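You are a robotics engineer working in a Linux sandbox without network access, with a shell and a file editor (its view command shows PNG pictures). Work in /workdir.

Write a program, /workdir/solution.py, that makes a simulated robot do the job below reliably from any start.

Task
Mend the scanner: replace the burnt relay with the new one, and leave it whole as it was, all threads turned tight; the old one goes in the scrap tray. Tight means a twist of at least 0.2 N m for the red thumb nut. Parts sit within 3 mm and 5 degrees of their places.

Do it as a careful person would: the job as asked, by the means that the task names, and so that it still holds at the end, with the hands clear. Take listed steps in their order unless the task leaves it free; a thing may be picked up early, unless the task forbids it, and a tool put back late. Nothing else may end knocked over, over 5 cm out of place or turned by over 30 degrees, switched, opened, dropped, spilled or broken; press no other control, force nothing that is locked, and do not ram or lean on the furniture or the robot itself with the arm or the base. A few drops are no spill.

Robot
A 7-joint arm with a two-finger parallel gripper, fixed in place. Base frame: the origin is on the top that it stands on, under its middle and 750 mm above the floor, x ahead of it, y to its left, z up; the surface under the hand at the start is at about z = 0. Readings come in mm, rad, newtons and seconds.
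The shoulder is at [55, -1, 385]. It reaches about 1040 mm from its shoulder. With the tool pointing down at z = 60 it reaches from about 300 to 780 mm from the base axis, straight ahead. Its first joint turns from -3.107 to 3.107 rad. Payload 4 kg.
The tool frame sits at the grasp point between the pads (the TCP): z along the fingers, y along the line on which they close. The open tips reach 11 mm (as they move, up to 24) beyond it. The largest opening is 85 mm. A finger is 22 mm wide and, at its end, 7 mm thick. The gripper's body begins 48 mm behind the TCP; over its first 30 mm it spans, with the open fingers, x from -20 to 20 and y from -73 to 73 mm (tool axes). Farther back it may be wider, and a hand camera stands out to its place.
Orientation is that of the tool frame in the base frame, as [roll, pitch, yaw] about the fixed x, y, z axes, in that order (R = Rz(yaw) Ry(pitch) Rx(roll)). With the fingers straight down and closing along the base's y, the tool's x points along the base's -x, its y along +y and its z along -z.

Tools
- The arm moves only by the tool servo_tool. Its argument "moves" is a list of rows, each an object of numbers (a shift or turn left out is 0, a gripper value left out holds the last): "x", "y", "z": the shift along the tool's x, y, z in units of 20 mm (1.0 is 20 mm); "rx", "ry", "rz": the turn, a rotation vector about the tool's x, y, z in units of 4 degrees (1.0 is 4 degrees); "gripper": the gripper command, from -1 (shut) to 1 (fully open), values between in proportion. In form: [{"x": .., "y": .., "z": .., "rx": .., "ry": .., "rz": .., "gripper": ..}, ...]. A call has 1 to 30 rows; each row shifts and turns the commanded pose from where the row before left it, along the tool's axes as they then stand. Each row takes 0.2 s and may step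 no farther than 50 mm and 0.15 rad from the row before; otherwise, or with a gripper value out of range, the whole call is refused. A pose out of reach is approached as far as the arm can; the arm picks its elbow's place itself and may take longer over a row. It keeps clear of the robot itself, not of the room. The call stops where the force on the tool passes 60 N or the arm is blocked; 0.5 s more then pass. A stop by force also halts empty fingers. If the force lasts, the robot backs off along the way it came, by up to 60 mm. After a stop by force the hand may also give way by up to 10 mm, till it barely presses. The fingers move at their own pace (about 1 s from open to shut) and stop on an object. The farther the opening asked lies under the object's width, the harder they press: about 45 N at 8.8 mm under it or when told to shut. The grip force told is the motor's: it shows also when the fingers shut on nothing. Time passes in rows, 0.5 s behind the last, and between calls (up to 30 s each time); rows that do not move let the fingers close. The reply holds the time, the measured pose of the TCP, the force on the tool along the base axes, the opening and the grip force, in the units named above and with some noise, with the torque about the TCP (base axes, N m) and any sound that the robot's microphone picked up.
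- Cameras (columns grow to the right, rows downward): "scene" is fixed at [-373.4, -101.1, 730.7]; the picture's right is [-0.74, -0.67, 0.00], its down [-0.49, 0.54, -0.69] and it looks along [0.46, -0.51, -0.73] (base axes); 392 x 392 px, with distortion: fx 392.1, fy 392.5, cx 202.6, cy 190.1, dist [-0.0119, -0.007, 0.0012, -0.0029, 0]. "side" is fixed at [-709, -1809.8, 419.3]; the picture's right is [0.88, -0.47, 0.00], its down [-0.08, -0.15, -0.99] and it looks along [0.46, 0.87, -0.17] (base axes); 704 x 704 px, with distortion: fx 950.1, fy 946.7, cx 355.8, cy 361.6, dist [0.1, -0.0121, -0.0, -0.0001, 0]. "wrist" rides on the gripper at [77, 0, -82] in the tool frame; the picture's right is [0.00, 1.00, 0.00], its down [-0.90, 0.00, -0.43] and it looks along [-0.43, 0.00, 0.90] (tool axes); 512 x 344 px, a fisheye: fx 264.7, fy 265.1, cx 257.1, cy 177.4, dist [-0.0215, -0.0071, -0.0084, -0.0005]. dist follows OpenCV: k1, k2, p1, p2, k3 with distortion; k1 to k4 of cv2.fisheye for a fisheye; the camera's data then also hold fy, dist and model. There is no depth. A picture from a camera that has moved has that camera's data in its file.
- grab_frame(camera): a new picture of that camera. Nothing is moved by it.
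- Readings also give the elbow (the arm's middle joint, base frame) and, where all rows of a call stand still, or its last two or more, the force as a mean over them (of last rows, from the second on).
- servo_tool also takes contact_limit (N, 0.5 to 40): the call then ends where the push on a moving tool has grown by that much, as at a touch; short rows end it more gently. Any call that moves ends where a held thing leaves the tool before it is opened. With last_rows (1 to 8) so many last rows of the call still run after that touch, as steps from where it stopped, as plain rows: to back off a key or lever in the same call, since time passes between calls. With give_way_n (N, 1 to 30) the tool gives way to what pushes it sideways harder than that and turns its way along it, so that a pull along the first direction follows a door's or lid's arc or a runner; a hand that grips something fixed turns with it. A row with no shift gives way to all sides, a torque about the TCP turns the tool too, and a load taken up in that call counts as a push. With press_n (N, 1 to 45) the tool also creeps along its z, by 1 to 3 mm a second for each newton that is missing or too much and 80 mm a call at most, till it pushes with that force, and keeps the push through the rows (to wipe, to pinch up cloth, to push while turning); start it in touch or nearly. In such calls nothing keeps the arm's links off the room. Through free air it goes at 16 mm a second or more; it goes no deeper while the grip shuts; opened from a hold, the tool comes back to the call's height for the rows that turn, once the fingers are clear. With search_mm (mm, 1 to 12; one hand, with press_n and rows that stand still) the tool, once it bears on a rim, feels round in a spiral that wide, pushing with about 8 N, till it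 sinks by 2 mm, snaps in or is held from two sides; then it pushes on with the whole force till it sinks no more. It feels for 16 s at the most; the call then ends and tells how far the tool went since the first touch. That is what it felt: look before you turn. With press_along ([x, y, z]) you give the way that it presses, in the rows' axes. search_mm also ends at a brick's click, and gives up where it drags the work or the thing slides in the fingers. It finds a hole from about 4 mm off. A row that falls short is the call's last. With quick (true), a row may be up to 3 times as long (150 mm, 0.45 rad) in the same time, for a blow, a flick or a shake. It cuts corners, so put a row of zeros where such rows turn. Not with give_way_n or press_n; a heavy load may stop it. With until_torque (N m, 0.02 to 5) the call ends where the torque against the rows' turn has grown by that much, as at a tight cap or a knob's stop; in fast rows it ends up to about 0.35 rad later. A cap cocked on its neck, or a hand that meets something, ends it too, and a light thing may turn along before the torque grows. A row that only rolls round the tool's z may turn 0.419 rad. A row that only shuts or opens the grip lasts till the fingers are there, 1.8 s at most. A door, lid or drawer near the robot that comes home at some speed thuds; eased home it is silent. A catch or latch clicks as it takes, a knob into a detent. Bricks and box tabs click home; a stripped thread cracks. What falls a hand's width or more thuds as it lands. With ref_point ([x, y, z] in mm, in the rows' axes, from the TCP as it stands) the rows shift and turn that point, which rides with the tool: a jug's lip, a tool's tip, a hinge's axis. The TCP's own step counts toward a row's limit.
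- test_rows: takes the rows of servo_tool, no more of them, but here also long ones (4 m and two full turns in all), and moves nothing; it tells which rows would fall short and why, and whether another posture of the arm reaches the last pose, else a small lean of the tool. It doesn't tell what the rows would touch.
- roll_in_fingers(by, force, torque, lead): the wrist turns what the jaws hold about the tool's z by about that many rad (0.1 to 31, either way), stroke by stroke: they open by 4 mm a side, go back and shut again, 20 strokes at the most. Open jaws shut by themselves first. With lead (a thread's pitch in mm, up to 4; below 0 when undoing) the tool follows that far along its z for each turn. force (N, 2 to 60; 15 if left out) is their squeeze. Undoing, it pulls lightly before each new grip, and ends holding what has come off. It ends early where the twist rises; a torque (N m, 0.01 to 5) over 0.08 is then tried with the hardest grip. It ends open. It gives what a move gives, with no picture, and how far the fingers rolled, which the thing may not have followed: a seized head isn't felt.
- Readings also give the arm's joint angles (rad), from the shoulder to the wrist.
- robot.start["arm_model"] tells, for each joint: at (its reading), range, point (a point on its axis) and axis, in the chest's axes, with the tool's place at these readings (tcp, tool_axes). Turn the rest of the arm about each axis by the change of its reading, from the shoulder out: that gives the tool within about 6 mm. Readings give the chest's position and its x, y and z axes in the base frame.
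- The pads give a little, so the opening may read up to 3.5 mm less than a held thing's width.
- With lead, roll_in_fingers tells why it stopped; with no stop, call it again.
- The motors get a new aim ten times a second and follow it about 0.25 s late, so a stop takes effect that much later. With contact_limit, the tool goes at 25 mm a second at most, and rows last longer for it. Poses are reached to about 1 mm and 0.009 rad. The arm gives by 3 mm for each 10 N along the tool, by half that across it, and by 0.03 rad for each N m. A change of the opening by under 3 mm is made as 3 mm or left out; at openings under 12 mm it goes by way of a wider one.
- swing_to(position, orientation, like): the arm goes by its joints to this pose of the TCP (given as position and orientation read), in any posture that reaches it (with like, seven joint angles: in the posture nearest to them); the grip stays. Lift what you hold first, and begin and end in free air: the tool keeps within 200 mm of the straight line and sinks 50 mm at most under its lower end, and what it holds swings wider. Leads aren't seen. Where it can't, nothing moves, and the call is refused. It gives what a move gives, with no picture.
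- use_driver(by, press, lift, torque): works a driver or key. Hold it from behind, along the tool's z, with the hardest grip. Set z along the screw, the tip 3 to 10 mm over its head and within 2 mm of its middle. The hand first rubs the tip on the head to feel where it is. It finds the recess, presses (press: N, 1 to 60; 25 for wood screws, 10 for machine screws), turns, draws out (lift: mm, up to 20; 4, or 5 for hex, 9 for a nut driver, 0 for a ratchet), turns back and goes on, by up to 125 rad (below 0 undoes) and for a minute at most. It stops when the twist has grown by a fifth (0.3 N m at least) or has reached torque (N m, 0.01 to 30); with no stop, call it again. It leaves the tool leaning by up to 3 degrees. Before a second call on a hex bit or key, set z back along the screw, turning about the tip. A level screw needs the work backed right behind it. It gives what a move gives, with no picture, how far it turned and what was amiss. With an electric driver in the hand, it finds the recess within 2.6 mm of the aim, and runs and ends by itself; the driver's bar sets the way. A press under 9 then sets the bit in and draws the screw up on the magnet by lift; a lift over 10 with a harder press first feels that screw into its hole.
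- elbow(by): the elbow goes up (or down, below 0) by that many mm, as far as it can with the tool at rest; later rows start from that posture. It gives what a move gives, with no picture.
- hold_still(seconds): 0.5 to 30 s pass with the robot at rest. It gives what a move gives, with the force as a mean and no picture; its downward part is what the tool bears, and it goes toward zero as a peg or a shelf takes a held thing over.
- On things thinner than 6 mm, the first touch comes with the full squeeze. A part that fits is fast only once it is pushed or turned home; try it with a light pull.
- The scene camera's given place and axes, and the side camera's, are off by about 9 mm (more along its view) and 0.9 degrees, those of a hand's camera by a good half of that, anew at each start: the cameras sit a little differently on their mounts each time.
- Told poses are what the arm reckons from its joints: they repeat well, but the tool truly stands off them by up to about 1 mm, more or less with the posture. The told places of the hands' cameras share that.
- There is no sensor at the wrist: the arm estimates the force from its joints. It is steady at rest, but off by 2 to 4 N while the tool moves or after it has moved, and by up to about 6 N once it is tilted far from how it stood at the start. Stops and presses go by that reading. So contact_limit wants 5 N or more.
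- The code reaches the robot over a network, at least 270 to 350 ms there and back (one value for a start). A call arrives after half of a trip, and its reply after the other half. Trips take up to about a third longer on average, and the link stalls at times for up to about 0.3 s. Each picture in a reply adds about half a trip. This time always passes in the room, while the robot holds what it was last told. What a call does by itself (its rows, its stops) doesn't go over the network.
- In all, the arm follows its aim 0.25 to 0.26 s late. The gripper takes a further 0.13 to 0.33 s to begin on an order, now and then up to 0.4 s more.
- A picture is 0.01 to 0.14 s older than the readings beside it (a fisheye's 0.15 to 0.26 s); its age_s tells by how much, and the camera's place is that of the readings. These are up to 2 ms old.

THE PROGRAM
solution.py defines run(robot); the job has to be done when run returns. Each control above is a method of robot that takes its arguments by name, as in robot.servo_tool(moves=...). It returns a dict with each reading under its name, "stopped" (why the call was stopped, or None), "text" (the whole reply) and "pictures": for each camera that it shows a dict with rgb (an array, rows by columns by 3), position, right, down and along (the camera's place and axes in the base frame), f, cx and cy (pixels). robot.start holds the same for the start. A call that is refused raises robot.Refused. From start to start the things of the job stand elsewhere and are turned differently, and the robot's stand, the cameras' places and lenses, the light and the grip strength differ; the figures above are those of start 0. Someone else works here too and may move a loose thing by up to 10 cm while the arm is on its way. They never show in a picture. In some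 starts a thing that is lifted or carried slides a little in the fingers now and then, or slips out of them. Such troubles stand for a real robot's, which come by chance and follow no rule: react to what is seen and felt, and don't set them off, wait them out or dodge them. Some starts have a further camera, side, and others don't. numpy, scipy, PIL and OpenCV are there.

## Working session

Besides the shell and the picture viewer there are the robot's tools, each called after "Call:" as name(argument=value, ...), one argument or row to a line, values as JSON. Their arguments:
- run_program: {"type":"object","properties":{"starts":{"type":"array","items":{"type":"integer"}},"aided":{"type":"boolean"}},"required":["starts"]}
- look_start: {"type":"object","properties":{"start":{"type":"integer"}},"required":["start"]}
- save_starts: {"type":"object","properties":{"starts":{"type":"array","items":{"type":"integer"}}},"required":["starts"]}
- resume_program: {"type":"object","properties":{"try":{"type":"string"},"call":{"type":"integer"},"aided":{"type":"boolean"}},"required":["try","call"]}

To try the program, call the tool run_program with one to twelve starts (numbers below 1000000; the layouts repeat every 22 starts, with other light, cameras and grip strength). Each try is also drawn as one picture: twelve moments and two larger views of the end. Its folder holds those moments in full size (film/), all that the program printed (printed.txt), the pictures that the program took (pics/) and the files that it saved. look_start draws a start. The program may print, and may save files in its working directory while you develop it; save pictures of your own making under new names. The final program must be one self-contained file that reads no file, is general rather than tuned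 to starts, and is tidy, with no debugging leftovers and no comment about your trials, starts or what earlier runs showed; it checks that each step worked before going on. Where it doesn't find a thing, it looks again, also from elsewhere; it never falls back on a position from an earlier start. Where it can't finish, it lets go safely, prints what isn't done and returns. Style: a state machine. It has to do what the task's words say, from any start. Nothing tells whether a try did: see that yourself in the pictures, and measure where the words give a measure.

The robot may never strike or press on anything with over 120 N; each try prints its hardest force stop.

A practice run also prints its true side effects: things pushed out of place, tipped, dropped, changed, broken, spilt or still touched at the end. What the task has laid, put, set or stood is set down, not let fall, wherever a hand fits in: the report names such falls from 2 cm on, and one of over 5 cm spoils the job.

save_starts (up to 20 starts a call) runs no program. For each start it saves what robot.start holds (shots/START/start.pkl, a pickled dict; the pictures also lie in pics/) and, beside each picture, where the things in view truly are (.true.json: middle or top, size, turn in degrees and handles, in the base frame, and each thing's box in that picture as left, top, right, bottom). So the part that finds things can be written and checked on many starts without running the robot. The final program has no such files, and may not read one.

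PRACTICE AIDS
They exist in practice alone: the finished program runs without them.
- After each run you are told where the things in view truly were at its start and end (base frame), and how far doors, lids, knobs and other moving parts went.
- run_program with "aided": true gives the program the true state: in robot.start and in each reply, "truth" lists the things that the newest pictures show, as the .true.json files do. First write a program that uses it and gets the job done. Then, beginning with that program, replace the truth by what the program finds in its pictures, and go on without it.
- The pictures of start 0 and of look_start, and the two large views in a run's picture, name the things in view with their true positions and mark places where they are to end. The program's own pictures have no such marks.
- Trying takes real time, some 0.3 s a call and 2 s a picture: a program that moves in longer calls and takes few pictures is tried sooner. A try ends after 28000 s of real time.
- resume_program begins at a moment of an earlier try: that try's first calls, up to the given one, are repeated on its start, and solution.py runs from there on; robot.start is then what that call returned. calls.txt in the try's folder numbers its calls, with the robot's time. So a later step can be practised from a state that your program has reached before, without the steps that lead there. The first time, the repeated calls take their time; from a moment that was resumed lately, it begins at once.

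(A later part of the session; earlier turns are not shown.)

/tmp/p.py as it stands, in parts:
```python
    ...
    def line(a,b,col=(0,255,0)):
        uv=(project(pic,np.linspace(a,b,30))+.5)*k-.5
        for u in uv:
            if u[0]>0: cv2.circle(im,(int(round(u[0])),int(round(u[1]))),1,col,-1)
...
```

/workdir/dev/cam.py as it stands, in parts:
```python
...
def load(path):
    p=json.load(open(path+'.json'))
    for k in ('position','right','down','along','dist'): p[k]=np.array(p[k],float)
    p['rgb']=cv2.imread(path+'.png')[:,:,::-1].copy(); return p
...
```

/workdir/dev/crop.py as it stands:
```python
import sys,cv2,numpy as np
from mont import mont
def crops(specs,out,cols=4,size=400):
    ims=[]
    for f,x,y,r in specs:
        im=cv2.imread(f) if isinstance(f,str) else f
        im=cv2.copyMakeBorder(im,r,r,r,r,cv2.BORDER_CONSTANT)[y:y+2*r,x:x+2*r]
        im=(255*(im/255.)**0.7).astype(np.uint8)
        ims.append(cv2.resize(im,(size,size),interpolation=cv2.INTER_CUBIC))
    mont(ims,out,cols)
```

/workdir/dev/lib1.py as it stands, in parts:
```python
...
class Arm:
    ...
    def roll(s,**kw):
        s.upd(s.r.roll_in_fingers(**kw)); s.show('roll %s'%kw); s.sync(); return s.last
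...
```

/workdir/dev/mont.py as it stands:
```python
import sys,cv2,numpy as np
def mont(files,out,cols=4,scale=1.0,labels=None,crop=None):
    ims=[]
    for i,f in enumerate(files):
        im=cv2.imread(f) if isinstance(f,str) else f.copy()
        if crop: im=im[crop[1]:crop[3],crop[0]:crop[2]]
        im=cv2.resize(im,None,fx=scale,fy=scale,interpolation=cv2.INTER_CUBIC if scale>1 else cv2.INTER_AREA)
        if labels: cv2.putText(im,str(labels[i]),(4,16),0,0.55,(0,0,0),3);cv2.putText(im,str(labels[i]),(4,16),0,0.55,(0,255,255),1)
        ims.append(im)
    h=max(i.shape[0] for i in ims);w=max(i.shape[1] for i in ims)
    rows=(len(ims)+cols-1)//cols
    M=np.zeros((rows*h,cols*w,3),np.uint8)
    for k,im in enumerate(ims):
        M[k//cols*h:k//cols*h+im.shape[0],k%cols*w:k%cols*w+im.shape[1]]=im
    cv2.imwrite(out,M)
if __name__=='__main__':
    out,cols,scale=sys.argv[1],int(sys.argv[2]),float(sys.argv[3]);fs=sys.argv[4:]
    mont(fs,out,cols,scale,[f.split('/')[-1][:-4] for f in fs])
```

View /tmp/a.png

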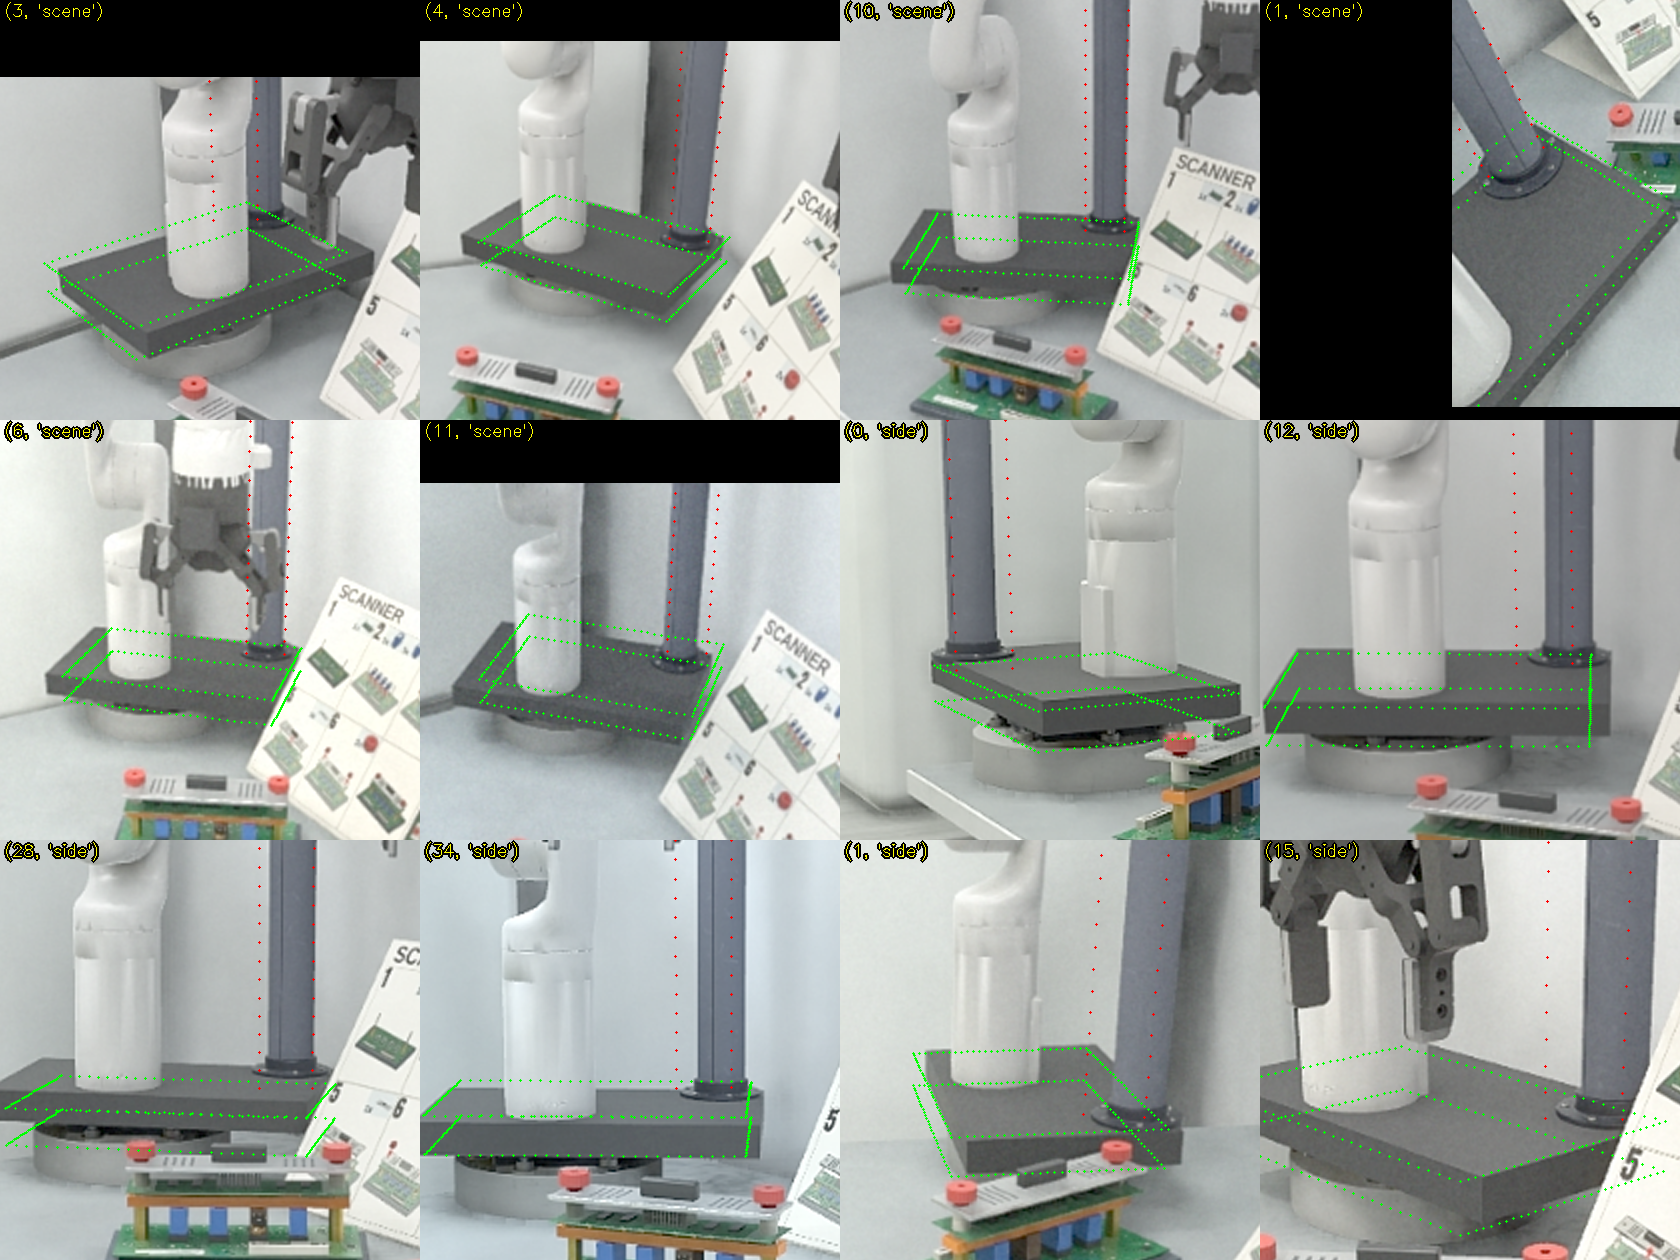

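```bash
mkdir -p /workdir/src; cd /workdir; cat > src/10_head.py <<'E'
"""Replace the burnt relay of the scanner and close the scanner again.

Lengths are in mm, forces in N, headings and leans in degrees.  A pose is a
4 x 4 matrix in the base frame unless its name says otherwise.
"""
import cv2
import numpy as np
from scipy.spatial.transform import Rotation


# ---------------------------------------------------------------- geometry

UP = np.array([0.0, 0.0, 1.0])
ARM_AXIS = np.array([60.0, 0.0, 0.0])


def pose(position=(0, 0, 0), axes=np.eye(3)):
    matrix = np.eye(4)
    matrix[:3, :3], matrix[:3, 3] = axes, position
    return matrix


def turn(vector):
    return Rotation.from_rotvec(vector).as_matrix()


def turn_vector(axes):
    return Rotation.from_matrix(axes).as_rotvec()


def flat(x, y, heading=0.0, z=0.0):
    """An upright pose."""
    return pose((x, y, z), turn(UP * np.radians(heading)))


def down(heading, lean=0.0):
    """Tool axes with the camera side toward heading; a lean swings the fingers that way too."""
    return turn(UP * np.radians(heading)) @ np.diag([1.0, -1.0, -1.0]) @ turn([0, np.radians(lean), 0])


def shifted(matrix, shift):
    return pose(matrix[:3, 3] + shift, matrix[:3, :3])


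def at_height(matrix, z):
    return shifted(matrix, UP * (z - matrix[2, 3]))


def apply(matrix, points):
    return np.asarray(points, float) @ matrix[:3, :3].T + matrix[:3, 3]


def inverse(matrix):
    return pose(-matrix[:3, 3] @ matrix[:3, :3], matrix[:3, :3].T)


def unit(heading):
    return np.array([np.cos(np.radians(heading)), np.sin(np.radians(heading)), 0.0])


def bearing(vector):
    return np.degrees(np.arctan2(vector[1], vector[0]))


def wrap(angle, period=360.0):
    return (angle + period / 2) % period - period / 2


def azimuth(point):
    return bearing(point[:2] - ARM_AXIS[:2])


def radius(point):
    return np.hypot(point[..., 0] - ARM_AXIS[0], point[..., 1] - ARM_AXIS[1])


def apart(a, b):
    """Level distance between two poses."""
    return np.linalg.norm(a[:2, 3] - b[:2, 3])


def angle_between(a, b):
    return np.degrees(np.arccos(np.clip(a @ b, -1, 1)))


def finger_reach(opening):
    """How far the finger tips stand beyond the TCP."""
    return np.sqrt(57.15 ** 2 - (opening / 2 - 5.3) ** 2) - 33.15

E
cat > src/20_shapes.py <<'E'

# ---------------------------------------------------------------- shapes

# A tone is a mix of red, green and blue that is higher inside a shape than around it.
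RED = np.array([1.0, -0.5, -0.5])
GREEN = np.array([-0.8, 1.3, -0.5])
BLUE = np.array([-0.8, -0.2, 1.0])
ORANGE = np.array([1.0, -0.3, -0.7])
LIGHT = np.array([0.33, 0.34, 0.33])
WHITE_ON_BLUE = np.array([0.8, 0.2, 0.0])
WHITE_ON_ORANGE = np.array([0.0, 0.2, 0.8])
DARK = -LIGHT


def rectangle(length, width, x=0.0, y=0.0):
    return np.array([[1, 1], [-1, 1], [-1, -1], [1, -1]]) * [length / 2, width / 2] + [x, y]


def circle(diameter, x=0.0, y=0.0, sides=24):
    angles = np.arange(sides) * 2 * np.pi / sides
    return np.stack([np.cos(angles), np.sin(angles)], 1) * diameter / 2 + [x, y]


class Shape:
    """Convex blocks and flat marks, kept as points on their edges and as planes that hide."""

    def __init__(self, spacing=4.0):
        self.spacing = spacing
        self.edges = np.zeros((0, 6, 3))    # point, tangent, outward, two face normals, tone
        self.solids = []
        self.corners = np.zeros((0, 3))

    def _edge(self, start, end, outward, first, second, tone):
        length = np.linalg.norm(end - start)
        count = max(1, int(length / self.spacing + 0.37))
        rows = np.tile([start, (end - start) / length, outward, first, second, tone], (count, 1, 1))
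        rows[:, 0] += np.outer((np.arange(count) + 0.5) / count, end - start)
        self.edges = np.concatenate([self.edges, rows])

    @staticmethod
    def _sides(outline, z):
        points = np.column_stack([outline, np.full(len(outline), z)])
        following = np.roll(points, -1, 0)
        normals = np.cross(following - points, UP)
        return points, following, normals / np.linalg.norm(normals, axis=1, keepdims=True)

    def mark(self, outline, z, tone, facing=1):
        for start, end, normal in zip(*self._sides(outline, z)):
            self._edge(start, end, normal, UP * facing, np.zeros(3), tone)
        return self

    def block(self, outline, low, high, tone=None):
        points, following, normals = self._sides(outline, low)
        rise = UP * (high - low)
        offsets = np.append((points * normals).sum(1), [high, -low])
        self.solids.append((np.vstack([normals, UP, -UP]), offsets))
        self.corners = np.vstack([self.corners, points, points + rise])
        if tone is not None:
            for start, end, normal, before in zip(points, following, normals, np.roll(normals, 1, 0)):
                self._edge(start, end, normal - UP, normal, -UP, tone)
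                self._edge(start + rise, end + rise, normal + UP, normal, UP, tone)
                self._edge(start, start + rise, normal + before, normal, before, tone)
        return self

    def add(self, other, place=np.eye(4), edges=True):
        """Take in another shape; without its edges it only hides."""
        if edges:
            rows = other.edges.copy()
            rows[:, :5] = rows[:, :5] @ place[:3, :3].T
            rows[:, 0] += place[:3, 3]
            self.edges = np.concatenate([self.edges, rows])
        for normals, offsets in other.solids:
            normals = normals @ place[:3, :3].T
            self.solids.append((normals, offsets + normals @ place[:3, 3]))
        self.corners = np.vstack([self.corners, apply(place, other.corners)])
        return self

    def hides(self, eye, points, skin=0.15):
        """Which points lie behind a block, seen from the eye."""
        hidden = np.zeros(len(points), bool)
        for normals, offsets in self.solids:
            speed = (points - eye) @ normals.T
            speed[np.abs(speed) < 1e-9] = 1e-9
            crossing = (offsets - skin - normals @ eye) / speed
            enter = np.where(speed < 0, crossing, 0).max(1)
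            leave = np.where(speed > 0, crossing, 1).min(1)
            hidden |= np.maximum(enter, 0) < np.minimum(leave, 1)
        return hidden

    def outline(self, eye):
        """The edge points that show as a border of the shape, seen from the eye."""
        sight = eye - self.edges[:, 0]
        sight /= np.linalg.norm(sight, axis=1, keepdims=True)
        first, second = (self.edges[:, 3] * sight).sum(1), (self.edges[:, 4] * sight).sum(1)
        is_mark = ~self.edges[:, 4].any(1)
        rows = self.edges[np.where(is_mark, first > 0.2, first * second < 0)]
        return rows[~self.hides(eye, rows[:, 0] + 0.3 * rows[:, 2])]


def hand_shape(opening):
    """The fingers and their links, in the tool frame."""
    shape, half, tip = Shape(), opening / 2, finger_reach(opening)
    for side in (-1, 1):
        shape.block(rectangle(25, 10, 0, side * (half + 4.5)), tip - 40, tip + 1)
        shape.block(rectangle(31, 32, 0, side * (half + 15)), tip - 62, tip - 36)
        shape.block(rectangle(42, 68, 0, side * 43), -100, tip - 52)
    return shape.block(rectangle(48, 60), -120, -52)

E
cat > src/40_view.py <<'E'

# ---------------------------------------------------------------- pictures

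class View:
    """One picture with its camera; a hand's view also knows the tool's pose and the fingers."""

    def __init__(self, picture, tool=None, opening=None, mount=np.zeros(6)):
        self.image = cv2.GaussianBlur(np.asarray(picture['rgb'], np.float32), (0, 0), 0.6)
        self.told = pose(picture['position'], np.array([picture[k] for k in ('right', 'down', 'along')]).T)
        self.focal = np.array([picture['f'], picture.get('fy', picture['f'])])
        self.centre = np.array([picture['cx'], picture['cy']])
        self.fisheye = picture.get('model') == 'fisheye'
        self.distortion = np.append(picture.get('dist', []), np.zeros(5))
        self.tool, self.mount = tool, mount
        self.hand = Shape() if tool is None else Shape().add(hand_shape(opening), tool)

    def camera(self, mount=None):
        mount = self.mount if mount is None else mount
        return self.told @ pose(mount[:3], turn(np.radians(mount[3:])))

    @property
    def eye(self):
        return self.camera()[:3, 3]

    def project(self, points, mount=None):
        """Pixels of points; those outside the lens's field go far off the picture."""
        local, k = apply(inverse(self.camera(mount)), points), self.distortion
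        off_axis = np.hypot(local[..., 0], local[..., 1]) + 1e-9
        angle = np.arctan2(off_axis, local[..., 2])
        if self.fisheye:
            plane = local[..., :2] * (angle * np.polyval([*k[3::-1], 1], angle ** 2) / off_axis)[..., None]
        else:
            x, y = (local[..., i] / np.maximum(local[..., 2], 1e-3) for i in (0, 1))
            square = x * x + y * y
            gain = np.polyval([k[4], k[1], k[0], 1], square)
            plane = np.stack([x * gain + 2 * k[2] * x * y + k[3] * (square + 2 * x * x),
                              y * gain + 2 * k[3] * x * y + k[2] * (square + 2 * y * y)], -1)
        plane[angle > (0.98 if self.fisheye else 0.85)] = -10
        return plane * self.focal + self.centre

    def inside(self, pixels, margin=2):
        height, width = self.image.shape[:2]
        return ((pixels >= margin) & (pixels <= [width - 1 - margin, height - 1 - margin])).all(-1)

    def colours(self, pixels):
        pixels = np.asarray(pixels, np.float32)
        return cv2.remap(self.image, pixels[..., 0], pixels[..., 1], cv2.INTER_LINEAR,
                         borderMode=cv2.BORDER_REPLICATE)

    def shows(self, points):
        points = np.asarray(points, float)
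        hidden = self.hand.hides(self.eye, points.reshape(-1, 3), 0).reshape(points.shape[:-1])
        return self.inside(self.project(points)) & ~hidden


class Borders:
    """Where a view shows the borders of a shape, looked for within so many pixels of its pose."""

    def __init__(self, view, shape, place, reach):
        rows = shape.outline(apply(inverse(place), view.eye))
        rows = rows[view.shows(apply(place, rows[:, 0] + rows[:, 2]))]
        pixels, ahead, outward = (view.project(apply(place, rows[:, 0] + step))
                                  for step in (0, 0.1 * rows[:, 1], 0.1 * rows[:, 2]))
        good = view.inside(pixels) & view.inside(ahead) & (np.linalg.norm(ahead - pixels, axis=1) > 1e-3)
        rows, pixels, along, outward = rows[good], pixels[good], (ahead - pixels)[good], (outward - pixels)[good]
        along /= np.linalg.norm(along, axis=1, keepdims=True)
        normals = along[:, ::-1] * [1, -1]
        self.normals = normals * np.sign((normals * outward).sum(1, keepdims=True))
        self.view, self.points = view, rows[:, 0]
        self.offsets, self.strength = np.zeros(len(rows)), np.zeros(len(rows))
        if len(rows):
            self._search(pixels, along, rows[:, 5], reach)
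        self.targets = (pixels * self.normals).sum(1) + self.offsets

    def _search(self, pixels, along, tones, reach):
        steps = np.arange(-reach - 1.5, reach + 1.6, 0.5)
        lines = pixels[:, None] + steps[None, :, None] * self.normals[:, None]
        colours = sum(self.view.colours(lines + side * along[:, None]) for side in (-0.8, 0, 0.8)) / 3
        profile = np.einsum('nsc,nc->ns', colours, tones)
        drop, steps = profile[:, :-4] - profile[:, 4:], steps[2:-2]
        before, middle, after = drop[:, :-2], drop[:, 1:-1], drop[:, 2:]
        peaks = np.where((middle >= before) & (middle > after), np.maximum(middle, 0), 0)
        best = (np.sqrt(peaks) * np.exp(-0.5 * (steps[1:-1] / reach) ** 2)).argmax(1)
        before, middle, after, peak = (a[np.arange(len(best)), best] for a in (before, middle, after, peaks))
        fraction = (before - after) / np.minimum(before - 2 * middle + after, -1e-6)
        self.offsets = steps[1:-1][best] + 0.25 * np.clip(fraction, -1, 1)
        self.strength = np.clip((peak - 4) / 16, 0, 1)

    def misses(self, place, mount=None):
        return (self.view.project(apply(place, self.points), mount) * self.normals).sum(1) - self.targets


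def settle(measure, start, play, reaches):
    """Fit parameters to borders; measure(values, reach) gives a miss function and the borders' strength.

    Each parameter is held to its start within its play, and a play of 0 fixes it.  The last
    parameter is the pixels by which blur swells every shape.
    """
    values, play = np.array(start, float), np.array(play, float)
    free = np.flatnonzero(play)
    for reach in reaches:
        miss, strength = measure(values, reach)
        if len(strength) < 6:
            break
        base = miss(values)
        slopes = np.stack([(miss(values + 0.02 * np.eye(len(values))[i]) - base) / 0.02 for i in free], 1)
        step = np.zeros(len(free))
        for scale in np.geomspace(reach, max(0.5, reach / 5), 5):
            weights = strength / (1 + ((base + slopes @ step) / scale) ** 2) ** 2 / max(0.6, scale) ** 2
            normal = slopes.T @ (slopes * weights[:, None]) + np.diag(play[free] ** -2.0)
            step = -np.linalg.solve(normal, slopes.T @ (weights * base) + (values - start)[free] / play[free] ** 2)
        values[free] += step
    miss, strength = measure(values, 2.0)
    support = strength * np.exp(-0.5 * (miss(values) / 0.9) ** 2)
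    return values, support.sum() / max(len(support), 12)


def nudged(place, values, axes=np.eye(3)):
    """A pose shifted (mm) and turned about its origin (degrees) along the given axes."""
    return pose(place[:3, 3] + axes @ values[:3], turn(axes @ np.radians(values[3:6])) @ place[:3, :3])


def fit(views, shape, place, play, axes=np.eye(3), reaches=(6, 4, 3, 2, 2)):
    """The pose that lays a shape's borders on the views, and the share of them that is confirmed."""
    def measure(values, reach):
        found = [Borders(view, shape, nudged(place, values, axes), reach) for view in views]
        return (lambda v: np.concatenate([b.misses(nudged(place, v, axes)) for b in found]) + v[6],
                np.concatenate([b.strength for b in found]))

    values, quality = settle(measure, np.zeros(7), [*play, 0.15], reaches)
    return nudged(place, values, axes), quality


def fit_mount(views, shape, place):
    """How the hand's camera truly sits, from views of one thing on the bench from several sides."""
    def measure(values, reach):
        for view in views:
            view.mount = values[6:12]
        found = [Borders(view, shape, nudged(place, values), reach) for view in views]
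        return (lambda v: np.concatenate([b.misses(nudged(place, v), v[6:12]) for b in found]) + v[12],
                np.concatenate([b.strength for b in found]))

    start = np.concatenate([np.zeros(6), views[0].mount, [0]])
    play = [20, 20, 0, 0, 0, 10, 5, 5, 5, 0.7, 0.7, 0.7, 0.3]
    values, quality = settle(measure, start, play, (14, 12, 9, 6, 4, 3, 2, 2))
    return values[6:12], nudged(place, values), quality

E
cat > dev/vis.py <<'E'
import sys,glob,json,os,pickle,re
sys.path.insert(0,'/workdir/dev')
from mont import mont
import cam
for f in sorted(glob.glob('/workdir/src/*.py')): exec(compile(open(f).read(),f,'exec'),globals())
np.set_printoptions(precision=2,suppress=True,linewidth=170)
_d=pickle.load(open('/workdir/shots/0/start.pkl','rb')); _p=_d['pictures']['wrist']
TOOL_IN_CAM=inverse(pose(_p['position'],np.array([_p[k] for k in ('right','down','along')]).T))@pose(_d['position'],Rotation.from_euler('xyz',_d['orientation']).as_matrix())
def lv(path,opening=85,mount=np.zeros(6)):
    path=path[:-4] if path.endswith('.png') else path
    p=cam.load(path)
    if 'wrist' not in path: v=View(p)
    else: v=View(p,View(p).told@TOOL_IN_CAM,opening,np.array(mount,float))
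    v.rgb=p['rgb']; v.path=path; return v
def draw(view,items,k=2,crop=True,reach=2,pad=12):
    im=cv2.resize((255*(view.rgb[:,:,::-1]/255.)**0.8).astype(np.uint8),None,fx=k,fy=k,interpolation=cv2.INTER_CUBIC); al=[]
    for shape,place in items:
        b=Borders(view,shape,place,reach); uv=view.project(apply(place,b.points)); al.append(uv)
        for u,s,o in zip(uv,b.strength,b.offsets):
            col=(0,255,255) if s>.3 and abs(o)<.6 else (255,0,255) if s>.3 else (0,0,255)
            cv2.circle(im,tuple(np.round(((u+.5)*k-.5)*16).astype(int)),16,col,-1,cv2.LINE_AA,4)
    al=np.vstack(al)
    if crop and len(al):
        lo=np.maximum(al.min(0)-pad,0).astype(int)*k; hi=(al.max(0)+pad).astype(int)*k; im=im[lo[1]:hi[1],lo[0]:hi[0]]
    return im
def wr(run): return sorted(glob.glob(f'/workdir/runs/{run}/pics/*wrist.png'))
def vec(T): return np.array([*T[:3,3],*np.degrees(Rotation.from_matrix(T[:3,:3]).as_euler('xyz'))])
E
cat > /tmp/t.py <<'E'
exec(open('/workdir/dev/vis.py').read())
print(vec(inverse(TOOL_IN_CAM)))
ims=[]
for s in (0,8):
  seen=json.load(open(f'runs/013_start{s}/seen.json')); sc=seen['relay scanner']; P=flat(*sc['centre'][:2],sc['yaw'])
  V=[lv(f) for f in wr(f'013_start{s}')[3:7]]
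  sh=Shape()
  for x in (-88,88): sh.block(circle(28,x),95,111,RED)
  sh.block(rectangle(200,56),91,95,LIGHT).block(rectangle(50,12),95,111,DARK).block(rectangle(224,114),21,23).mark(rectangle(224,114),23,GREEN)
  m,P,q=fit_mount(V,sh,P); print(m,vec(P),q)
  for v in V[:2]:
    v.mount=m
    for z in (95,23):
      xs=np.arange(-130,130,.33); ys=np.arange(70,-70,-.33)
      G=apply(P,np.stack(np.broadcast_arrays(xs[None],ys[:,None],z),-1)); im=np.clip(v.colours(v.project(G)),0,255).astype(np.uint8)[:,:,::-1].copy()
      for x in range(-120,121,10): cv2.line(im,(int((x+130)/.33),200),(int((x+130)/.33),210 if x%50 else 225),(255,0,255),1)
      for y in range(-60,61,10): cv2.line(im,(388,int((70-y)/.33)),(400,int((70-y)/.33)),(255,0,255),1)
      if s==8: ims.append(im)
mont(ims,'/tmp/a.png',2)
E
python3 /tmp/t.py
```

```text
[ 77.01  -0.38 -82.51 -25.4    0.06  89.89]
[-3.11 -2.69 -5.09  0.5  -0.39 -0.45] [   8.5  -340.3     0.      0.      0.   -145.51] 0.7345259140949755
[ 1.09 -1.4  -4.01  0.57  0.69  0.31] [ 401.62 -144.02    0.      0.      0.    -22.65] 0.6614812149262982
```

View /tmp/a.png

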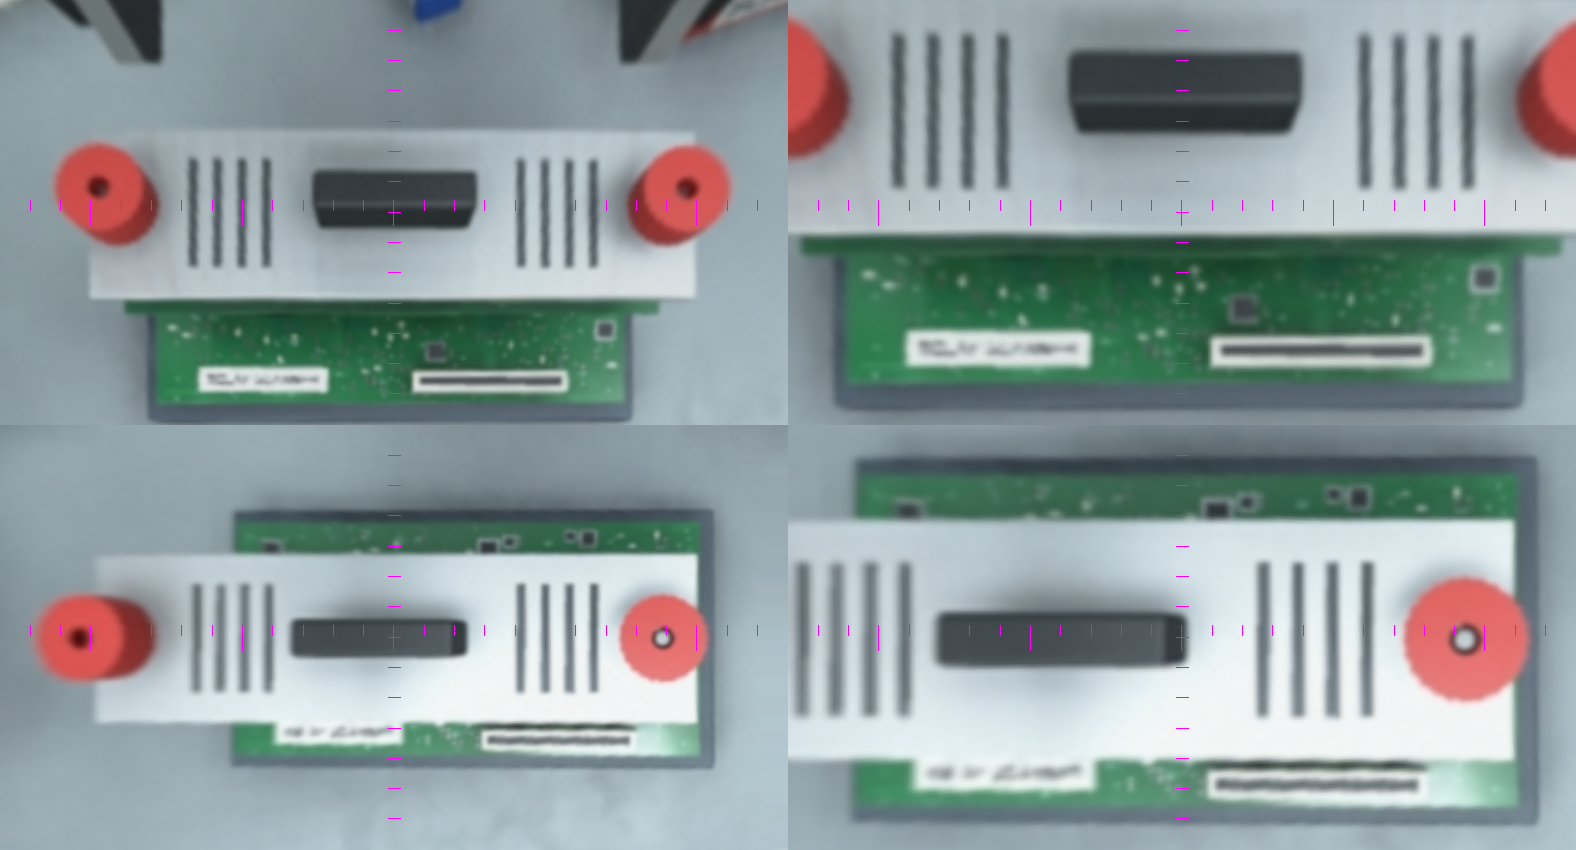

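```bash
cd /workdir; cat > dev/dims.py <<'E'
exec(open('/workdir/dev/vis.py').read())
from scipy.spatial import cKDTree
def fitdims(make,dims,groups,iters=4,reach=2.5):
    """groups: dicts with views, place, play(6), mountplay(6); dims: name->(value,play)"""
    names=list(dims); d0=np.array([dims[n][0] for n in names],float); dp=np.array([dims[n][1] for n in names],float); d=d0.copy()
    for g in groups: g['v']=np.concatenate([np.zeros(6),g['views'][0].mount,[0]]); g['v0']=g['v'].copy()
    for it in range(iters):
        shapes=[make(dict(zip(names,d+e))) for e in np.vstack([0*d,0.01*np.eye(len(d))])]
        S=np.diag(dp**-2.); rhs=(d-d0)/dp**2; st=[]
        for g in groups:
            v=g['v']; pl=np.array([*g['play'],*g['mountplay'],0.3]); fr=np.flatnonzero(pl); key=g.get('key')
            sh=[s[key] if key else s for s in shapes]; tree=cKDTree(sh[0].edges[:,0])
            for w in g['views']: w.mount=v[6:12]
            B=[Borders(w,sh[0],nudged(g['place'],v),reach) for w in g['views']]; idx=[tree.query(b.points)[1] for b in B]
            def miss(v,s):
                for b,i in zip(B,idx): b.points=s.edges[i,0]
                return np.concatenate([b.misses(nudged(g['place'],v),v[6:12]) for b in B])+v[12]
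            r=miss(v,sh[0]); J=np.stack([(miss(v+.01*np.eye(13)[i],sh[0])-r)/.01 for i in fr],1); K=np.stack([(miss(v,s)-r)/.01 for s in sh[1:]],1)
            w=np.concatenate([b.strength for b in B])/(1+(r/.7)**2)**2/.36
            A=J.T@(J*w[:,None])+np.diag(pl[fr]**-2.); C=J.T@(K*w[:,None]); a=J.T@(w*r)+(v-g['v0'])[fr]/pl[fr]**2
            S=S+K.T@(K*w[:,None])-C.T@np.linalg.solve(A,C); rhs=rhs+K.T@(w*r)-C.T@np.linalg.solve(A,a); st.append((A,C,a,fr)); g['rms']=np.sqrt((w*r*r).sum()/w.sum())
        dd=-np.linalg.solve(S,rhs); d+=dd
        for g,(A,C,a,fr) in zip(groups,st): g['v'][fr]-=np.linalg.solve(A,a+C@dd)
    print({n:(round(float(x),2),round(float(s),2)) for n,x,s in zip(names,d,np.sqrt(np.diag(np.linalg.inv(S))))})
    return dict(zip(names,d))
E
cat > /tmp/t.py <<'E'
exec(open('/workdir/dev/dims.py').read())
def make(d):
  sh=Shape(4.3)
  for x in (-88,88): sh.block(circle(d['nut'],x),d['nz0'],d['nz1'],RED)
  sh.block(rectangle(d['L'],d['W']),91,d['z']).mark(rectangle(d['L'],d['W']),d['z'],LIGHT).block(rectangle(d['hl'],d['hw']),d['z'],d['hz'],DARK).block(rectangle(220,110),21,22).mark(rectangle(d['pl'],d['pw']),d['pz'],GREEN)
  sh.block(rectangle(200,54),71,74)
  for s in (-1,1):
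    for k in range(4): sh.mark(rectangle(d['vw'],d['vl'],s*(d['v0']+k*d['vd'])),d['vz'],DARK)
  return sh
dims=dict(nut=(25.5,1),nz0=(95,1),nz1=(111,1),L=(200,1),W=(56,1),z=(95,.05),hl=(48,1),hw=(12,1),hz=(111,1),pl=(220,1),pw=(110,1),pz=(23,1),vw=(3,1),vl=(36,1),v0=(42,1),vd=(8,.3),vz=(95.2,1))
G=[]
for s in (0,1,3,4,5,6,8,9,11,15,16,21):
  seen=json.load(open(f'runs/013_start{s}/seen.json')); sc=seen['relay scanner']; P=flat(*sc['centre'][:2],sc['yaw'])
  V=[lv(f) for f in wr(f'013_start{s}')[3:7]]
  m,P2,q=fit_mount(V,make({k:v[0] for k,v in dims.items()}),P)
  for v in V: v.mount=m
  G.append(dict(views=V,place=P2,play=[9,9,0,0,0,9],mountplay=[5,5,5,1,1,1],s=s,P=P,q=q))
d=fitdims(make,dims,G)
for g in G: print(g['s'],g['v'][6:],(vec(nudged(g['place'],g['v']))-vec(g['P']))[[0,1,5]],round(g['rms'],2),round(g['q'],2))
E
time python3 /tmp/t.py
```

```text
{'nut': (25.54, 0.06), 'nz0': (95.0, 1.0), 'nz1': (111.66, 0.07), 'L': (199.94, 0.1), 'W': (55.65, 0.06), 'z': (95.0, 0.05), 'hl': (48.45, 0.08), 'hw': (11.13, 0.07), 'hz': (110.51, 0.09), 'pl': (219.62, 0.17), 'pw': (109.78, 0.11), 'pz': (22.6, 0.12), 'vw': (2.48, 0.07), 'vl': (35.41, 0.07), 'v0': (41.97, 0.01), 'vd': (8.0, 0.01), 'vz': (95.68, 0.06)}
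0 [-9.43 -3.42 -5.27 -0.03  1.46 -3.22  0.19] [-0.33 -0.23  3.65] 0.24 0.89
1 [-1.7   6.55  0.61 -0.09  0.53 -0.45  0.2 ] [-0.46  0.46  0.45] 0.21 0.89
3 [-1.21 -1.53  3.36  0.11  0.33 -0.97  0.18] [ 0.37 -0.08  1.41] 0.23 0.87
4 [ 2.26 -1.18 -3.69 -0.35 -0.3  -0.5   0.18] [-0.19  0.82  0.68] 0.23 0.86
5 [ 4.38  2.3  -1.58 -0.07  0.07  0.04  0.21] [ 0.81 -0.47  0.53] 0.2 0.91
6 [ 2.44  0.86 -9.46 -0.06 -0.18  0.47  0.26] [-0.82 -1.57 -1.16] 0.27 0.82
8 [ 2.69 -2.64 -4.52  0.01  0.16  0.26  0.19] [ 0.42 -1.01 -0.81] 0.24 0.86
9 [-2.55 -2.09 15.27  0.32 -0.5   0.79  0.21] [-0.12  0.26 -0.41] 0.28 0.86
11 [ -0.85  -2.72 -13.47  -0.46   0.74  -0.85   0.19] [-0.51  0.05  1.71] 0.22 0.88
15 [-0.7   1.91  0.12 -0.13  0.36 -1.36  0.2 ] [-0.14  0.51  1.6 ] 0.23 0.86
16 [ 3.16 -3.94  5.    0.02 -0.31  0.44  0.22] [ 0.31 -0.42 -0.36] 0.22 0.89
21 [-4.05 -0.32  3.54 -0.42  0.43 -1.23  0.22] [-0.3  -0.08  1.03] 0.2 0.86
real	0m6.103s
user	0m6.116s
sys	0m0.160s
```

```bash
cd /workdir; python3 - <<'E'
s=open('/tmp/t.py').read()
s=s.replace("[3:7]]","[1:7]]").replace("  m,P2,q=fit_mount(V,make({k:v[0] for k,v in dims.items()}),P)\n","  m,P2,q=fit_mount(V[2:],make({k:v[0] for k,v in dims.items()}),P)\n  for v in V: v.mount=m\n  m,P2,q=fit_mount(V,make({k:v[0] for k,v in dims.items()}),P2)\n").replace("mountplay=[5,5,5,1,1,1]","mountplay=[9,9,9,2,2,2]")
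s+='''
sh=make(d)
for g in G:
  P=nudged(g['place'],g['v']); out=[]
  for v in g['views']:
    v.mount=g['v'][6:12]; Q,q=fit([v],sh,P,[3,3,3,0,0,3]); out.append((vec(Q)-vec(P))[[0,1,2,5]])
  print(g['s'],*np.round(out,1))
'''
open('/tmp/t.py','w').write(s)
E
time python3 /tmp/t.py
```

```text
{'nut': (25.2, 0.04), 'nz0': (100.85, 0.07), 'nz1': (111.77, 0.07), 'L': (199.79, 0.07), 'W': (55.47, 0.03), 'z': (94.98, 0.05), 'hl': (48.25, 0.06), 'hw': (10.88, 0.05), 'hz': (110.49, 0.08), 'pl': (219.4, 0.08), 'pw': (109.53, 0.05), 'pz': (22.54, 0.07), 'vw': (2.31, 0.03), 'vl': (35.14, 0.04), 'v0': (41.99, 0.01), 'vd': (8.01, 0.01), 'vz': (95.71, 0.06)}
0 [-4.02 -3.62 -5.63  0.03 -0.15  0.27  0.32] [-0.36 -0.23 -0.21] 0.25 0.89
1 [-0.68  6.29  0.46 -0.18  0.18  0.19  0.34] [-0.45  0.48 -0.26] 0.21 0.89
3 [ 0.42 -1.61  3.26  0.08 -0.19  0.22  0.34] [ 0.39 -0.1   0.09] 0.22 0.89
4 [ 2.23 -1.79 -3.86 -0.54 -0.3  -0.31  0.32] [-0.18  0.84  0.48] 0.23 0.88
5 [ 4.9   2.27 -1.69 -0.09 -0.1   0.4   0.35] [ 0.81 -0.47  0.12] 0.21 0.9
6 [ 1.    0.75 -9.64 -0.08  0.25 -0.15  0.41] [-0.83 -1.58 -0.45] 0.27 0.83
8 [ 1.95 -3.06 -4.59 -0.1   0.39 -0.18  0.32] [ 0.45 -1.   -0.32] 0.23 0.88
9 [-3.4  -2.47 15.14  0.19 -0.21  0.25  0.37] [-0.12  0.29  0.23] 0.26 0.86
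11 [  1.59  -2.92 -13.58  -0.52   0.03   0.6    0.33] [-0.51  0.07  0.09] 0.23 0.86
15 [ 1.09  2.13 -0.08 -0.05 -0.23 -0.22  0.37] [-0.15  0.48  0.32] 0.24 0.85
16 [ 2.36 -3.6   4.94  0.12 -0.06  0.07  0.36] [ 0.31 -0.41  0.07] 0.22 0.89
21 [-2.87 -0.55  3.39 -0.47  0.03 -0.3   0.35] [-0.31 -0.06  0.01] 0.21 0.86
0 [ 0.2  0.2 -0.2  0. ] [-0.1  0.  -0.4 -0.1] [-0.  -0.2  0.1  0.1] [ 0.1  0.  -0.2 -0. ] [-0.1 -0.1  0.2 -0. ] [ 0.2  0.3 -0.1 -0. ]
1 [ 0.   0.  -0.1  0. ] [-0.  -0.3 -0.5  0. ] [ 0.2 -0.2  0.1  0.1] [-0.1 -0.1  0.1 -0. ] [-0.  0. -0. -0.] [-0.   0.1  0.1  0. ]
3 [ 0.2 -0.   0.3 -0. ] [ 0.3 -0.3  0.6  0.1] [-0.  -0.2 -0.1 -0. ] [-0.2  0.1  0.1 -0. ] [ 0.   0.1  0.3 -0. ] [ 0.1  0.  -0.  -0. ]
4 [ 0.   0.1 -0.2  0.1] [-0.  -0.  -0.1 -0. ] [-0.  -0.2  0.1  0.1] [-0.1  0.1 -0.1 -0. ] [-0.1  0.   0.1 -0.1] [ 0.2  0.   0.1 -0. ]
5 [-0.2  0.1 -0.1 -0. ] [ 1.4 -0.5  1.8 -0. ] [-0.  -0.1  0.1  0.2] [-0.1  0.1 -0.  -0. ] [ 0.1  0.   0.2 -0.1] [-0.1  0.   0.1 -0.1]
6 [-0.2 -0.  -0.8  0.1] [ 0.7  0.3  0.6 -0.2] [-0.   0.2  0.3 -0. ] [0.4 0.1 0.3 0. ] [-0.1 -0.1  0.2  0. ] [-0.2 -0.1 -0.   0.1]
8 [ 0.1  0.  -0.2  0. ] [ 0.2 -0.1  0.3 -0. ] [0.1 0.  0.1 0.1] [-0.3  0.  -0.3 -0. ] [ 0.1  0.  -0.  -0. ] [-0.2  0.1  0.2 -0.1]
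9 [-0.   0.  -0.   0.1] [ 0.1  0.3  0.2 -0. ] [0.3 0.2 0.2 0.1] [-0.1 -0.2  0.2 -0.1] [ 0.1  0.2  0.2 -0. ] [-0.1 -0.1 -0.1 -0. ]
11 [ 0.1  0.1 -0.5 -0. ] [ 0.   0.   0.1 -0. ] [-0.1 -0.1  0.2  0.1] [ 0.1  0.2  0.2 -0.1] [-0.  -0.1 -0.1  0. ] [ 0.1  0.  -0.1  0. ]
15 [-0.2 -0.4 -0.6 -0. ] [ 0.2  0.2 -0.3  0. ] [0.2 0.2 0.  0. ] [-0.1 -0.2 -0.1 -0.1] [-0.1  0.   0.1 -0. ] [-0.1 -0.1  0.4  0. ]
16 [-0.1  0.1 -0.3  0. ] [ 0.1  0.3  0.9 -0.1] [ 0.1  0.   0.  -0. ] [-0.1 -0.   0.  -0. ] [0.1 0.  0.2 0. ] [-0.   0.1 -0.5  0. ]
21 [-0.2  0.1 -0.5 -0.1] [0.5 0.1 0.4 0. ] [ 0.1 -0.2  0.   0. ] [-0.1 -0.   0.   0. ] [-0.   0.2  0.3 -0. ] [-0.  0.  0. -0.]
real	0m13.985s
user	0m13.621s
sys	0m0.552s
```

```bash
cd /workdir; cat > /tmp/t2.py <<'E'
exec(open('/workdir/dev/dims.py').read())
import glob
def F(n,op=85,m=np.zeros(6),runs=('008','009','010','011','005','004')):
    for r in runs:
        f=f'/workdir/runs/{r}_start2/pics/{n:03d}_wrist.png'
        if os.path.exists(f): return lv(f,op,m)
sh=Shape(4.3)
sh.block(rectangle(200,56),91,95).mark(rectangle(200,56),95,LIGHT).block(rectangle(49,11.6),95,110.5,DARK).mark(rectangle(220,110),22.6,GREEN).block(rectangle(200,54),71,74)
for s in (-1,1):
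    for k in range(4): sh.mark(rectangle(2.8,35.7,s*(42+k*8)),95.6,DARK)
V=[F(53,26),F(78,26),F(85),F(89),F(96,12),lv('shots/2/pics/000_wrist')]
P=flat(395.6,295,33.6)
m,P,q=fit_mount(V,sh,P); print(m,vec(P),q)
np.save('/tmp/m2.npy',m); np.save('/tmp/P2.npy',P)
def orth(v,P,z,x0,x1,y0,y1,res):
    xs=np.arange(x0,x1,res); ys=np.arange(y1,y0,-res)
    G=apply(P,np.stack(np.broadcast_arrays(xs[None],ys[:,None],z),-1)); im=np.clip(v.colours(v.project(G)),0,255)[:,:,::-1]; im=(255*(im/255)**.7).astype(np.uint8).copy()
    for x in range(-120,121,10): cv2.line(im,(int((x-x0)/res),0),(int((x-x0)/res),10 if x%50 else 25),(255,0,255),1)
    for y in range(-60,61,10): cv2.line(im,(0,int((y1-y)/res)),(10 if y%50 else 25,int((y1-y)/res)),(255,0,255),1)
    return im
if __name__=='__main__':
  ims=[orth(F(108,85,m),P,74,-110,110,-35,35,.27),orth(F(120,22,m),P,91,-110,110,-35,35,.27),orth(F(130,85,m),P,65,-110,110,-35,35,.27),orth(F(138,22,m),P,65+64,-110,110,-35,35,.27),
     orth(F(146,85,m),P,54,-110,110,-35,35,.27),orth(F(175,85,m),P,30,-110,110,-35,35,.27),orth(F(175,85,m),P,54,-110,110,-35,35,.27),orth(F(170,85,m),P,30,-110,110,-35,35,.27),orth(F(89,85,m),P,107,-110,110,-35,35,.27),orth(F(146,85,m),P,107,-110,110,-35,35,.27)]
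  mont(ims,'/tmp/a.png',2)
E
python3 /tmp/t2.py; cd dev; python3 - <<'E'
from crop import crops
r='/workdir/runs/'
crops([(r+'008_start2/pics/110_wrist.png',256,225,60),(r+'009_start2/pics/132_wrist.png',140,215,40),(r+'009_start2/pics/175_wrist.png',120,140,55),(r+'009_start2/pics/175_wrist.png',256,115,50),(r+'008_start2/pics/078_wrist.png',256,225,45),(r+'010_start2/pics/204_wrist.png',256,225,50),(r+'010_start2/pics/204_wrist.png',220,50,70),(r+'010_start2/pics/204_wrist.png',350,140,60)],'/tmp/b.png')
E
```

```text
[ 2.06  3.16 -2.82 -0.69 -0.42 -0.03] [394.53 294.39   0.     0.     0.    33.58] 0.8230421653848943
```

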